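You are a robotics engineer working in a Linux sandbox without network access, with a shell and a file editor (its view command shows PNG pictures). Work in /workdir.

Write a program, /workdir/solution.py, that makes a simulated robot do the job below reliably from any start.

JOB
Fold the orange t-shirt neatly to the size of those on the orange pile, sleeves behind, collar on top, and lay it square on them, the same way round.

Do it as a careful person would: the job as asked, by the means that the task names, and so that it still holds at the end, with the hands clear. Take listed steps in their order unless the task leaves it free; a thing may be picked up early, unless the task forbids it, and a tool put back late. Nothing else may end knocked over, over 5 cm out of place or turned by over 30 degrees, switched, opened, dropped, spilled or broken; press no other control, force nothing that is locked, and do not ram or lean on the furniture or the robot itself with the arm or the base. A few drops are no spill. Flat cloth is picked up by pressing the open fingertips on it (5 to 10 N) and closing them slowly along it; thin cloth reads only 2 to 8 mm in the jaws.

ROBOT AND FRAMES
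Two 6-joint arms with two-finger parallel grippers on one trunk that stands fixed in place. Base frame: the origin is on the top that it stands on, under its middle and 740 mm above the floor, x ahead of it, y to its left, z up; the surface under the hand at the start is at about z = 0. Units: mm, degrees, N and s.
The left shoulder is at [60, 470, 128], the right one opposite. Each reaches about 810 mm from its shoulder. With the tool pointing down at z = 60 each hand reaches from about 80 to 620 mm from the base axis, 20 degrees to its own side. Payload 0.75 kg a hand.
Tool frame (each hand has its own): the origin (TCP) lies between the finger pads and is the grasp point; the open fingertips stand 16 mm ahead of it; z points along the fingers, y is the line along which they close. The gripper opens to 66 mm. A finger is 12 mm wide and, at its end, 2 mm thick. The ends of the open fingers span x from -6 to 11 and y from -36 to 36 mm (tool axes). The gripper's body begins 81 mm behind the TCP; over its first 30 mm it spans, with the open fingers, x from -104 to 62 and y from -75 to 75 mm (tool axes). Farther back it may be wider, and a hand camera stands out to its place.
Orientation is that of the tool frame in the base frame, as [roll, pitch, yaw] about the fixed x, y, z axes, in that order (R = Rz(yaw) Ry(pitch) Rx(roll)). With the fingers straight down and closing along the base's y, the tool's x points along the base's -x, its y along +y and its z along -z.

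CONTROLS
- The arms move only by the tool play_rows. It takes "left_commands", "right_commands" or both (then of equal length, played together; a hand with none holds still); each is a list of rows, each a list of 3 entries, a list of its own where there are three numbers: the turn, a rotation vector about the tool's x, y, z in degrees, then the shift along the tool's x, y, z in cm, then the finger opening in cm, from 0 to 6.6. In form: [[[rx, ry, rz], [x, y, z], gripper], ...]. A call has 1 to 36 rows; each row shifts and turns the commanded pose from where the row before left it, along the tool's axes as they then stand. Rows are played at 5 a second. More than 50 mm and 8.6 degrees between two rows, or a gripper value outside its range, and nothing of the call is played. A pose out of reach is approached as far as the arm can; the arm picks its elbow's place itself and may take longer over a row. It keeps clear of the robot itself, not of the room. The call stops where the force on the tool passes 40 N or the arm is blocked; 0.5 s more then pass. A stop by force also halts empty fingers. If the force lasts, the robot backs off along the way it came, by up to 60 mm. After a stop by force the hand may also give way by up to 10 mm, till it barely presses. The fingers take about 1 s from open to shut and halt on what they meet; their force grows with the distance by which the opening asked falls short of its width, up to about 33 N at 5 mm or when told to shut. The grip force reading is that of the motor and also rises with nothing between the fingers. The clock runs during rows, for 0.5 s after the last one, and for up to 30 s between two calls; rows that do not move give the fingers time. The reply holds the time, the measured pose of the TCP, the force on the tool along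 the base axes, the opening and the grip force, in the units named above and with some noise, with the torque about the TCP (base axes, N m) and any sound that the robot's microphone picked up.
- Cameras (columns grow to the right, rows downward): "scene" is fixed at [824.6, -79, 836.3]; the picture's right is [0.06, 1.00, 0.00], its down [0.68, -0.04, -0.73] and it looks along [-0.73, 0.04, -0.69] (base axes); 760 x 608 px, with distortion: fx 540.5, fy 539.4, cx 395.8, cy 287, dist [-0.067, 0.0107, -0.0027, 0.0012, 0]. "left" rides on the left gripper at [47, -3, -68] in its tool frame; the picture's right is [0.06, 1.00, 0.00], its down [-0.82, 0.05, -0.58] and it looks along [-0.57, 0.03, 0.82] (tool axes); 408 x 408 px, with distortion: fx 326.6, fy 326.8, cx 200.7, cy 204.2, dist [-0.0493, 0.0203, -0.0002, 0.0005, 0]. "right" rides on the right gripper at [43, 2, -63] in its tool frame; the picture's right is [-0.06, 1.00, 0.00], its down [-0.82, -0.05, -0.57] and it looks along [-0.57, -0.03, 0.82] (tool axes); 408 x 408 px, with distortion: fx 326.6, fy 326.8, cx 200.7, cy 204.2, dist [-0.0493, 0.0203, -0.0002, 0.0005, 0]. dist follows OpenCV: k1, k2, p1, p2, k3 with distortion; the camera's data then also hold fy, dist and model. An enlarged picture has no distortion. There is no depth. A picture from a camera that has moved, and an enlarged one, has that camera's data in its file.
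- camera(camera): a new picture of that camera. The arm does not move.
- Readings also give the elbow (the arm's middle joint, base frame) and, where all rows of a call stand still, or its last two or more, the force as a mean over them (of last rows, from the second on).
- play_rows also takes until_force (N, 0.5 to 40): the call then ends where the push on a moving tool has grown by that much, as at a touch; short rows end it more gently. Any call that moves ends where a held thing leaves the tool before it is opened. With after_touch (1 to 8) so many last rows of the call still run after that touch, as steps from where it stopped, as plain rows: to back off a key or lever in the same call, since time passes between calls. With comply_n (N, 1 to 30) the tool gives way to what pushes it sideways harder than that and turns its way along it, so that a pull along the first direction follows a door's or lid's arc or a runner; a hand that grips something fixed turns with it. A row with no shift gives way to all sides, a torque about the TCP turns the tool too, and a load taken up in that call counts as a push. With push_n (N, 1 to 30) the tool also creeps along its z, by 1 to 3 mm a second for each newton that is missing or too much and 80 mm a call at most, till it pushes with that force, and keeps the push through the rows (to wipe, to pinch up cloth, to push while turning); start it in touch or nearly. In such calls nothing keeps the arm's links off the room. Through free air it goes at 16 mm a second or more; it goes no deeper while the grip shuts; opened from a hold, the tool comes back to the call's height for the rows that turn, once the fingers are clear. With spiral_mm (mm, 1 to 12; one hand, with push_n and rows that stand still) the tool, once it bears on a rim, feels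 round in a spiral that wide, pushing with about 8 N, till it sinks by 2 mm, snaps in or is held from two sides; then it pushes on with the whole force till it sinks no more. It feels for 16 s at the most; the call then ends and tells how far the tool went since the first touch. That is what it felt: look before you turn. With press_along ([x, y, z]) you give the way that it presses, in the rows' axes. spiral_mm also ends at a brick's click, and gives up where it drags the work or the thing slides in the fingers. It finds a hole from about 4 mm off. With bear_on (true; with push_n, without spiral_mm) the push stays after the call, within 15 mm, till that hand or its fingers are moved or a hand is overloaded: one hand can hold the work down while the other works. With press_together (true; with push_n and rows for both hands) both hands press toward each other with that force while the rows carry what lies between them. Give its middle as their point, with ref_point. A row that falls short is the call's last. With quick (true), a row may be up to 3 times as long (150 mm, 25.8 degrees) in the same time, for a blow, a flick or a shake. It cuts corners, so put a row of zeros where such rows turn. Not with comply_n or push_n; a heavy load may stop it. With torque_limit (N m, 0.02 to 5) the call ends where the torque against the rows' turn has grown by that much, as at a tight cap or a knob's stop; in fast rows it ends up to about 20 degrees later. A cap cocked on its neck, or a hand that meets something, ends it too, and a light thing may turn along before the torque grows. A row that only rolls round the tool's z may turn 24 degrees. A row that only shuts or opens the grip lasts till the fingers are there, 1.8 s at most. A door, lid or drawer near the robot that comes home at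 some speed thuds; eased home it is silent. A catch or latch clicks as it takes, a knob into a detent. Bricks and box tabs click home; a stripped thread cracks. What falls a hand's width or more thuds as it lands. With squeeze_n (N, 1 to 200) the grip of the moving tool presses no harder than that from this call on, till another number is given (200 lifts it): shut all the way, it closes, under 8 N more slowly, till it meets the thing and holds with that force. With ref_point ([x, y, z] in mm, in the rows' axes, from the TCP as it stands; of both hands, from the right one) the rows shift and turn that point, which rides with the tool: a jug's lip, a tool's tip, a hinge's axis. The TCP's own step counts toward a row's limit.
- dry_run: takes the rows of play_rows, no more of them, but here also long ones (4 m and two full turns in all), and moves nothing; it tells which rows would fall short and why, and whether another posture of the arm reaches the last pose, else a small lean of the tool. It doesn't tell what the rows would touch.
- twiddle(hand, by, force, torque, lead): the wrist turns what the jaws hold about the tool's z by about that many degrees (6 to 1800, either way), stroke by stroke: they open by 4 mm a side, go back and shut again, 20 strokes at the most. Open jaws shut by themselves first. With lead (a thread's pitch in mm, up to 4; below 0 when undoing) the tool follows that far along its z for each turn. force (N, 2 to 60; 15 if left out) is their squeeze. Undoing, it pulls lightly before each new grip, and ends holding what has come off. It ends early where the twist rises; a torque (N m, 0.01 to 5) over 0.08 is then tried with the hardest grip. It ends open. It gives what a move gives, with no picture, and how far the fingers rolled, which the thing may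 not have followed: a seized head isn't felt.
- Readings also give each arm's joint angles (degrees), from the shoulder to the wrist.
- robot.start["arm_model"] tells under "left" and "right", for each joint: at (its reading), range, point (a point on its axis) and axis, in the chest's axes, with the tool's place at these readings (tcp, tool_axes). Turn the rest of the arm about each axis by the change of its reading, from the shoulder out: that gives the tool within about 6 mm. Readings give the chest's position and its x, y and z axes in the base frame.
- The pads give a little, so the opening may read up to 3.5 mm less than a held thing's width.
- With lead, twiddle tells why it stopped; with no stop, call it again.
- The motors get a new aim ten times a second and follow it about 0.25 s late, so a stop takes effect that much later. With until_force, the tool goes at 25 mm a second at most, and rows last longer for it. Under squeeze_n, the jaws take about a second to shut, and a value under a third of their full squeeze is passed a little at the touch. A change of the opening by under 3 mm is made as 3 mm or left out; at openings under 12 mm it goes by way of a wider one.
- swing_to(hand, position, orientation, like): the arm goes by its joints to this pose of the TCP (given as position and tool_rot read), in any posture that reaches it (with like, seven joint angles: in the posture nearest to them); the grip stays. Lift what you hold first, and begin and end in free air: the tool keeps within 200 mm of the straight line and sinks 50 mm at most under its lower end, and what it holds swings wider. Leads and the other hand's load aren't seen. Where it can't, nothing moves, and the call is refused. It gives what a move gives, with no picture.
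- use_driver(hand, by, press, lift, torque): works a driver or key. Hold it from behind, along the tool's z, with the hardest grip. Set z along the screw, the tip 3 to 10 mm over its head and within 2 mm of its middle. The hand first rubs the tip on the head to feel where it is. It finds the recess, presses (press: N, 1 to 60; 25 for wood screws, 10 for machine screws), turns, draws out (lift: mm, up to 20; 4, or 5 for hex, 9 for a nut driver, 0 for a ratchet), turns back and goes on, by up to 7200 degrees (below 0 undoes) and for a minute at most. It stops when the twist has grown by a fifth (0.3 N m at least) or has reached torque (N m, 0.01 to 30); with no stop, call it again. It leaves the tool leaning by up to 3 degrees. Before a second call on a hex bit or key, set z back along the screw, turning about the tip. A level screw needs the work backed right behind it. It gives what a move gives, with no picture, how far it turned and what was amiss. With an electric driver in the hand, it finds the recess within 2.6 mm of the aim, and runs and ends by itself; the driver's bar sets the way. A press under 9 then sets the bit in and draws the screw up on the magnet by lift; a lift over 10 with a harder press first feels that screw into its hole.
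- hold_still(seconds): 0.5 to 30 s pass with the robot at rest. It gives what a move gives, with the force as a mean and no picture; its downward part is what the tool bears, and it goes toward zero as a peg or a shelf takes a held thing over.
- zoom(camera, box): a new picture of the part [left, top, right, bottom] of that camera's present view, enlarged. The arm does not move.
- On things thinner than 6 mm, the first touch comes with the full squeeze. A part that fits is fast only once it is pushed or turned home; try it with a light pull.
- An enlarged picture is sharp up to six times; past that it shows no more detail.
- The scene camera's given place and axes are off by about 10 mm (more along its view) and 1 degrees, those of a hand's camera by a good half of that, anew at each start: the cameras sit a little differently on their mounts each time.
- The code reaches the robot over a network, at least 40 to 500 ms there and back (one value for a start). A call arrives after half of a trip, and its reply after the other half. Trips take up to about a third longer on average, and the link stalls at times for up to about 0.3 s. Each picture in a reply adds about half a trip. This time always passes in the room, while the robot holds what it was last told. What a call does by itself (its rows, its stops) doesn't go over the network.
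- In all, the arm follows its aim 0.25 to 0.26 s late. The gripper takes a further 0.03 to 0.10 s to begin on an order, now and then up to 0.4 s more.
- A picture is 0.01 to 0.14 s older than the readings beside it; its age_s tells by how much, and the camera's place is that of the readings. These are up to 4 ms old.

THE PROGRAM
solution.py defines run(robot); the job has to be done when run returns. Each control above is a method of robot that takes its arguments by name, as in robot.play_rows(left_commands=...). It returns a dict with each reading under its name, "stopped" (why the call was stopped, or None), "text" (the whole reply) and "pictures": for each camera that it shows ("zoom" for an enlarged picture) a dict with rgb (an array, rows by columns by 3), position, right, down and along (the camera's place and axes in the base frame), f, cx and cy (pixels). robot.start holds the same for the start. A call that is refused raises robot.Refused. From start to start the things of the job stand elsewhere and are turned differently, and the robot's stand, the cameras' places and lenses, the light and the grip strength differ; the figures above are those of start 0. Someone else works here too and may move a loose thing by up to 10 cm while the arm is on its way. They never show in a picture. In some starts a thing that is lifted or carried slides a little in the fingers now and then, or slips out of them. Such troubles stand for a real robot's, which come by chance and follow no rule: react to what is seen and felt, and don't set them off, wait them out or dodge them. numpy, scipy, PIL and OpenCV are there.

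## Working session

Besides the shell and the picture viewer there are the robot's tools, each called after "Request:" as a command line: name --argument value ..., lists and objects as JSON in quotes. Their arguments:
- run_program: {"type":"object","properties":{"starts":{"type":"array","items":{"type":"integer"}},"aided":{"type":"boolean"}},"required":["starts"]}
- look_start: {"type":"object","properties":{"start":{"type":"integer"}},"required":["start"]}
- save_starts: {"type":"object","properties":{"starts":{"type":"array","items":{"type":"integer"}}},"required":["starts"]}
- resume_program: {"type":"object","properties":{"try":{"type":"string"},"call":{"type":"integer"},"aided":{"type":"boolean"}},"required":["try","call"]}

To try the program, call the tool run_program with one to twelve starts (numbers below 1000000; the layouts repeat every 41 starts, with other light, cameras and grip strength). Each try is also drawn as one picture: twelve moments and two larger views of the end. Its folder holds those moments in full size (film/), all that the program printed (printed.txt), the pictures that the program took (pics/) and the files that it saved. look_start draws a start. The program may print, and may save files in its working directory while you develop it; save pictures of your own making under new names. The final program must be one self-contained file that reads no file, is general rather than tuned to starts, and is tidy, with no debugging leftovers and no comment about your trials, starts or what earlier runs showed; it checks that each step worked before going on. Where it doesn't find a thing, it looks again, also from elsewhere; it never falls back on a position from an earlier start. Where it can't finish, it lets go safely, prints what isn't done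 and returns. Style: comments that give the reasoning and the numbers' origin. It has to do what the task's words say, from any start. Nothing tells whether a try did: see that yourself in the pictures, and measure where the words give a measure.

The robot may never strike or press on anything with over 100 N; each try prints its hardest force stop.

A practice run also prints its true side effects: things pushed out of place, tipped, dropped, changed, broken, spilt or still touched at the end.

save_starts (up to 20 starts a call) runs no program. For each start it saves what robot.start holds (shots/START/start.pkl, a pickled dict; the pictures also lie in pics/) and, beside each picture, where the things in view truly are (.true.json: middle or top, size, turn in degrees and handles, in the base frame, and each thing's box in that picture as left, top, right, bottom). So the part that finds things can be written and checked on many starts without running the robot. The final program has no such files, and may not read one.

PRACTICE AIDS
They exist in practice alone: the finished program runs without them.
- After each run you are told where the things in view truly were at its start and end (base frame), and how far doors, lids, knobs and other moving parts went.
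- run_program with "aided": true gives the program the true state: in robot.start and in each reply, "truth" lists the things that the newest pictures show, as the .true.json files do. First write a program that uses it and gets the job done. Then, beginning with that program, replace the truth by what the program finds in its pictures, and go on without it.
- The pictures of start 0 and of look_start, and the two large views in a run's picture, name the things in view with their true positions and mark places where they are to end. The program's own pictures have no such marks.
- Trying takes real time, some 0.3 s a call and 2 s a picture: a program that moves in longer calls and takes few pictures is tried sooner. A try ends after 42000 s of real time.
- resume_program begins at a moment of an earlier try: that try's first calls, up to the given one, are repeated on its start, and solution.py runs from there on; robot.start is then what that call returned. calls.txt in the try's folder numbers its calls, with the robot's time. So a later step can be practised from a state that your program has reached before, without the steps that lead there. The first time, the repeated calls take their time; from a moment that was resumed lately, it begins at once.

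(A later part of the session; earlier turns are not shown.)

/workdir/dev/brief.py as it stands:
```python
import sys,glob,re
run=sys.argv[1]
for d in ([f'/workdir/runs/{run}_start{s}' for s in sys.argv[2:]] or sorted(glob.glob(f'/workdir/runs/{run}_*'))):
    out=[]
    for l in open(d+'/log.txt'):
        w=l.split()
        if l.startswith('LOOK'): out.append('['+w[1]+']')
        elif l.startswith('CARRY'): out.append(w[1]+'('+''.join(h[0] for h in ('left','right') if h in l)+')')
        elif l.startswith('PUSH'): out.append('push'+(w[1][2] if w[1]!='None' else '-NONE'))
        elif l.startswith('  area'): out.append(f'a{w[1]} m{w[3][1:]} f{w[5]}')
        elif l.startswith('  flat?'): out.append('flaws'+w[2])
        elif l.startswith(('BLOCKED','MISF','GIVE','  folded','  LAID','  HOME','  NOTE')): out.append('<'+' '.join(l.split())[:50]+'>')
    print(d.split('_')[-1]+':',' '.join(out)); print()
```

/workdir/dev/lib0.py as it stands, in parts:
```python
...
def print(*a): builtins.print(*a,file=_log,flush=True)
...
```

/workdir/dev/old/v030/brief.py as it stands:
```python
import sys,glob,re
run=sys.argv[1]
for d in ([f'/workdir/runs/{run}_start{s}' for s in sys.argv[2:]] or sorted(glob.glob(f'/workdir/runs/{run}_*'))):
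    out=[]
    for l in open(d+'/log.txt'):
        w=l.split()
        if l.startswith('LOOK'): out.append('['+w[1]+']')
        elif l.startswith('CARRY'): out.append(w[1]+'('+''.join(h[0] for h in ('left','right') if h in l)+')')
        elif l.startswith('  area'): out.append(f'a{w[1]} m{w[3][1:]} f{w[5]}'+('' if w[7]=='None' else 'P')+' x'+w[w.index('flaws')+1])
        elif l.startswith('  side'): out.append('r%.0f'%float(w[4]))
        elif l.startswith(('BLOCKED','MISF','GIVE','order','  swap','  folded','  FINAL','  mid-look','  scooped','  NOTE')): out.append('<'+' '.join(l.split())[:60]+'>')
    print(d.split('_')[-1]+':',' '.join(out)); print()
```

Request:
run_program --starts '[82,88,66,74,90,104,112,84,52,58,62,78]' --aided false

```text
start 82: the program ran to its end; ended at 1611 s after 624 calls; force stops 0; side effects: none; picture: runs/042_start82/film.png
truly, at the start (base frame, mm): orange t-shirt middle [172.0, 59.0, 28.0], its own corners (two of the hem, then the upper outer ends) [[111.0, 81.0, 2.0], [133.0, -8.0, 2.0], [161.0, -37.0, 1.0], [134.0, 144.0, 1.0]], the middle of its top edge [270.0, 31.0, 2.0], 20% lying open; folded orange t-shirt middle [106.0, -209.0, 31.0], turned -59.0 degrees; folded orange t-shirt middle [108.0, -220.0, 10.0], turned -62.0 degrees
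truly, at the end (base frame, mm): orange t-shirt middle [87.0, -214.0, 58.0], its own corners (two of the hem, then the upper outer ends) [[155.0, -148.0, 53.0], [173.0, -241.0, 51.0], [140.0, -229.0, 65.0], [60.0, -156.0, 53.0]], the middle of its top edge [167.0, -156.0, 46.0], 25% lying open; folded orange t-shirt middle [105.0, -206.0, 31.0], turned -55.0 degrees; folded orange t-shirt middle [109.0, -208.0, 10.0], turned -55.0 degrees

start 88: the program ran to its end; ended at 998 s after 435 calls; force stops 0; side effects: none; picture: runs/042_start88/film.png
truly, at the start (base frame, mm): orange t-shirt middle [91.0, 171.0, 28.0], its own corners (two of the hem, then the upper outer ends) [[38.0, 210.0, 2.0], [35.0, 118.0, 2.0], [54.0, 82.0, 1.0], [78.0, 264.0, 1.0]], the middle of its top edge [178.0, 118.0, 2.0], 21% lying open; folded orange t-shirt middle [161.0, -274.0, 31.0], turned -107.0 degrees; folded orange t-shirt middle [157.0, -281.0, 10.0], turned -110.0 degrees
truly, at the end (base frame, mm): orange t-shirt middle [151.0, -270.0, 57.0], its own corners (two of the hem, then the upper outer ends) [[242.0, -224.0, 46.0], [195.0, -316.0, 43.0], [155.0, -341.0, 55.0], [188.0, -182.0, 35.0]], the middle of its top edge [248.0, -313.0, 43.0], 27% lying open; folded orange t-shirt middle [172.0, -275.0, 31.0], turned -109.0 degrees; folded orange t-shirt middle [174.0, -272.0, 10.0], turned -113.0 degrees

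start 66: the program ran to its end; ended at 954 s after 469 calls; force stops 0; side effects: none; picture: runs/042_start66/film.png
truly, at the start (base frame, mm): orange t-shirt middle [144.0, 236.0, 28.0], its own corners (two of the hem, then the upper outer ends) [[84.0, 263.0, 2.0], [100.0, 172.0, 2.0], [127.0, 141.0, 1.0], [111.0, 324.0, 1.0]], the middle of its top edge [240.0, 203.0, 2.0], 20% lying open; folded orange t-shirt middle [146.0, -199.0, 31.0], turned -92.0 degrees; folded orange t-shirt middle [144.0, -210.0, 10.0], turned -95.0 degrees
truly, at the end (base frame, mm): orange t-shirt middle [145.0, -190.0, 56.0], its own corners (two of the hem, then the upper outer ends) [[230.0, -170.0, 50.0], [183.0, -276.0, 49.0], [162.0, -232.0, 52.0], [185.0, -130.0, 57.0]], the middle of its top edge [246.0, -222.0, 43.0], 27% lying open; folded orange t-shirt middle [163.0, -186.0, 31.0], turned -102.0 degrees; folded orange t-shirt middle [166.0, -190.0, 10.0], turned -105.0 degrees

start 74: the program ran to its end; ended at 1028 s after 475 calls; force stops 0; side effects: none; picture: runs/042_start74/film.png
truly, at the start (base frame, mm): orange t-shirt middle [105.0, 179.0, 28.0], its own corners (two of the hem, then the upper outer ends) [[42.0, 196.0, 2.0], [71.0, 109.0, 2.0], [102.0, 82.0, 1.0], [60.0, 261.0, 1.0]], the middle of its top edge [205.0, 160.0, 2.0], 21% lying open; folded orange t-shirt middle [180.0, -186.0, 31.0], turned -78.0 degrees; folded orange t-shirt middle [182.0, -188.0, 10.0], turned -81.0 degrees
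truly, at the end (base frame, mm): orange t-shirt middle [159.0, -195.0, 56.0], its own corners (two of the hem, then the upper outer ends) [[238.0, -128.0, 51.0], [240.0, -185.0, 53.0], [198.0, -172.0, 48.0], [150.0, -137.0, 59.0]], the middle of its top edge [260.0, -166.0, 43.0], 25% lying open; folded orange t-shirt middle [174.0, -195.0, 31.0], turned -80.0 degrees; folded orange t-shirt middle [181.0, -186.0, 10.0], turned -81.0 degrees

start 90: the program ran to its end; ended at 1320 s after 552 calls; force stops 0; side effects: none; picture: runs/042_start90/film.png
truly, at the start (base frame, mm): orange t-shirt middle [238.0, -16.0, 28.0], its own corners (two of the hem, then the upper outer ends) [[301.0, -33.0, 2.0], [272.0, 54.0, 2.0], [241.0, 81.0, 1.0], [283.0, -98.0, 1.0]], the middle of its top edge [138.0, 3.0, 2.0], 20% lying open; folded orange t-shirt middle [309.0, 410.0, 31.0], turned 102.0 degrees; folded orange t-shirt middle [307.0, 412.0, 10.0], turned 99.0 degrees
truly, at the end (base frame, mm): orange t-shirt middle [328.0, 419.0, 55.0], its own corners (two of the hem, then the upper outer ends) [[250.0, 353.0, 44.0], [264.0, 457.0, 50.0], [288.0, 469.0, 55.0], [299.0, 340.0, 63.0]], the middle of its top edge [222.0, 411.0, 43.0], 28% lying open; folded orange t-shirt middle [311.0, 416.0, 31.0], turned 92.0 degrees; folded orange t-shirt middle [309.0, 413.0, 10.0], turned 91.0 degrees

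start 104: the program ran to its end; ended at 1524 s after 656 calls; force stops 0; side effects: club tee on the floor; club pile was pushed out of place; picture: runs/042_start104/film.png
truly, at the start (base frame, mm): orange t-shirt middle [193.0, -220.0, 28.0], its own corners (two of the hem, then the upper outer ends) [[243.0, -262.0, 2.0], [253.0, -171.0, 2.0], [237.0, -134.0, 1.0], [199.0, -313.0, 1.0]], the middle of its top edge [111.0, -160.0, 2.0], 20% lying open; folded orange t-shirt middle [264.0, 104.0, 31.0], turned 78.0 degrees; folded orange t-shirt middle [267.0, 115.0, 10.0], turned 75.0 degrees
truly, at the end (base frame, mm): folded orange t-shirt middle [320.0, 357.0, 31.0], turned 92.0 degrees; folded orange t-shirt middle [314.0, 355.0, 10.0], turned 91.0 degrees
Not done: the shirt is not to be seen
Not done: the pile is not back in its place

start 112: the program ran to its end; ended at 881 s after 392 calls; force stops 0; side effects: none; picture: runs/042_start112/film.png
truly, at the start (base frame, mm): orange t-shirt middle [214.0, -77.0, 28.0], its own corners (two of the hem, then the upper outer ends) [[279.0, -87.0, 2.0], [240.0, -4.0, 2.0], [207.0, 19.0, 1.0], [268.0, -154.0, 1.0]], the middle of its top edge [113.0, -68.0, 2.0], 20% lying open; folded orange t-shirt middle [246.0, 280.0, 31.0], turned 118.0 degrees; folded orange t-shirt middle [244.0, 291.0, 10.0], turned 116.0 degrees
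truly, at the end (base frame, mm): orange t-shirt middle [255.0, 278.0, 56.0], its own corners (two of the hem, then the upper outer ends) [[319.0, 242.0, 52.0], [193.0, 349.0, 64.0], [187.0, 300.0, 67.0], [233.0, 217.0, 56.0]], the middle of its top edge [166.0, 229.0, 43.0], 28% lying open; folded orange t-shirt middle [240.0, 268.0, 31.0], turned 122.0 degrees; folded orange t-shirt middle [238.0, 269.0, 10.0], turned 121.0 degrees

start 84: the program ran to its end; ended at 1078 s after 533 calls; force stops 0; side effects: none; picture: runs/042_start84/film.png
truly, at the start (base frame, mm): orange t-shirt middle [366.0, -32.0, 28.0], its own corners (two of the hem, then the upper outer ends) [[424.0, -61.0, 2.0], [413.0, 30.0, 2.0], [388.0, 62.0, 1.0], [393.0, -121.0, 1.0]], the middle of its top edge [272.0, 7.0, 2.0], 20% lying open; folded orange t-shirt middle [310.0, 346.0, 31.0], turned 61.0 degrees; folded orange t-shirt middle [317.0, 348.0, 10.0], turned 59.0 degrees
truly, at the end (base frame, mm): orange t-shirt middle [322.0, 351.0, 56.0], its own corners (two of the hem, then the upper outer ends) [[228.0, 348.0, 51.0], [327.0, 466.0, 47.0], [319.0, 399.0, 54.0], [261.0, 299.0, 42.0]], the middle of its top edge [231.0, 416.0, 43.0], 28% lying open; folded orange t-shirt middle [306.0, 359.0, 31.0], turned 53.0 degrees; folded orange t-shirt middle [306.0, 356.0, 10.0], turned 54.0 degrees

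start 52: the program ran to its end; ended at 895 s after 363 calls; force stops 0; side effects: none; picture: runs/042_start52/film.png
truly, at the start (base frame, mm): orange t-shirt middle [423.0, -30.0, 28.0], its own corners (two of the hem, then the upper outer ends) [[484.0, -54.0, 2.0], [464.0, 36.0, 2.0], [437.0, 66.0, 1.0], [459.0, -116.0, 1.0]], the middle of its top edge [326.0, 0.0, 2.0], 21% lying open; folded orange t-shirt middle [316.0, 475.0, 31.0], turned 63.0 degrees; folded orange t-shirt middle [323.0, 476.0, 10.0], turned 61.0 degrees
truly, at the end (base frame, mm): orange t-shirt middle [335.0, 492.0, 56.0], its own corners (two of the hem, then the upper outer ends) [[244.0, 515.0, 48.0], [290.0, 536.0, 50.0], [346.0, 527.0, 57.0], [308.0, 459.0, 61.0]], the middle of its top edge [240.0, 539.0, 43.0], 26% lying open; folded orange t-shirt middle [327.0, 493.0, 31.0], turned 65.0 degrees; folded orange t-shirt middle [326.0, 488.0, 10.0], turned 65.0 degrees

start 58: the program ran to its end; ended at 700 s after 332 calls; force stops 0; side effects: none; picture: runs/042_start58/film.png
truly, at the start (base frame, mm): orange t-shirt middle [365.0, -132.0, 28.0], its own corners (two of the hem, then the upper outer ends) [[416.0, -173.0, 2.0], [425.0, -82.0, 2.0], [408.0, -45.0, 1.0], [373.0, -225.0, 1.0]], the middle of its top edge [282.0, -73.0, 2.0], 20% lying open; folded orange t-shirt middle [305.0, 309.0, 31.0], turned 116.0 degrees; folded orange t-shirt middle [303.0, 320.0, 10.0], turned 113.0 degrees
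truly, at the end (base frame, mm): orange t-shirt middle [314.0, 314.0, 56.0], its own corners (two of the hem, then the upper outer ends) [[240.0, 262.0, 55.0], [248.0, 304.0, 51.0], [300.0, 316.0, 47.0], [333.0, 239.0, 52.0]], the middle of its top edge [228.0, 292.0, 43.0], 25% lying open; folded orange t-shirt middle [303.0, 314.0, 31.0], turned 108.0 degrees; folded orange t-shirt middle [300.0, 311.0, 10.0], turned 108.0 degrees

start 62: the program ran to its end; ended at 666 s after 308 calls; force stops 0; side effects: none; picture: runs/042_start62/film.png
truly, at the start (base frame, mm): orange t-shirt middle [334.0, 33.0, 28.0], its own corners (two of the hem, then the upper outer ends) [[399.0, 24.0, 2.0], [359.0, 107.0, 2.0], [325.0, 130.0, 1.0], [389.0, -42.0, 1.0]], the middle of its top edge [233.0, 40.0, 2.0], 21% lying open; folded orange t-shirt middle [375.0, 452.0, 10.0], turned 84.0 degrees
truly, at the end (base frame, mm): orange t-shirt middle [400.0, 450.0, 56.0], its own corners (two of the hem, then the upper outer ends) [[319.0, 427.0, 49.0], [352.0, 515.0, 63.0], [354.0, 495.0, 63.0], [372.0, 393.0, 59.0]], the middle of its top edge [319.0, 467.0, 44.0], 26% lying open; folded orange t-shirt middle [388.0, 440.0, 31.0], turned 86.0 degrees; folded orange t-shirt middle [387.0, 443.0, 10.0], turned 85.0 degrees

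start 78: the program ran to its end; ended at 816 s after 334 calls; force stops 0; side effects: none; picture: runs/042_start78/film.png
truly, at the start (base frame, mm): orange t-shirt middle [392.0, -113.0, 28.0], its own corners (two of the hem, then the upper outer ends) [[451.0, -141.0, 2.0], [439.0, -51.0, 2.0], [413.0, -18.0, 1.0], [421.0, -202.0, 1.0]], the middle of its top edge [297.0, -75.0, 2.0], 20% lying open; folded orange t-shirt middle [332.0, 338.0, 31.0], turned 87.0 degrees; folded orange t-shirt middle [333.0, 350.0, 10.0], turned 85.0 degrees
truly, at the end (base frame, mm): orange t-shirt middle [349.0, 347.0, 56.0], its own corners (two of the hem, then the upper outer ends) [[260.0, 319.0, 51.0], [288.0, 370.0, 52.0], [328.0, 379.0, 56.0], [324.0, 279.0, 55.0]], the middle of its top edge [242.0, 353.0, 43.0], 25% lying open; folded orange t-shirt middle [340.0, 344.0, 31.0], turned 87.0 degrees; folded orange t-shirt middle [339.0, 345.0, 10.0], turned 86.0 degrees
```

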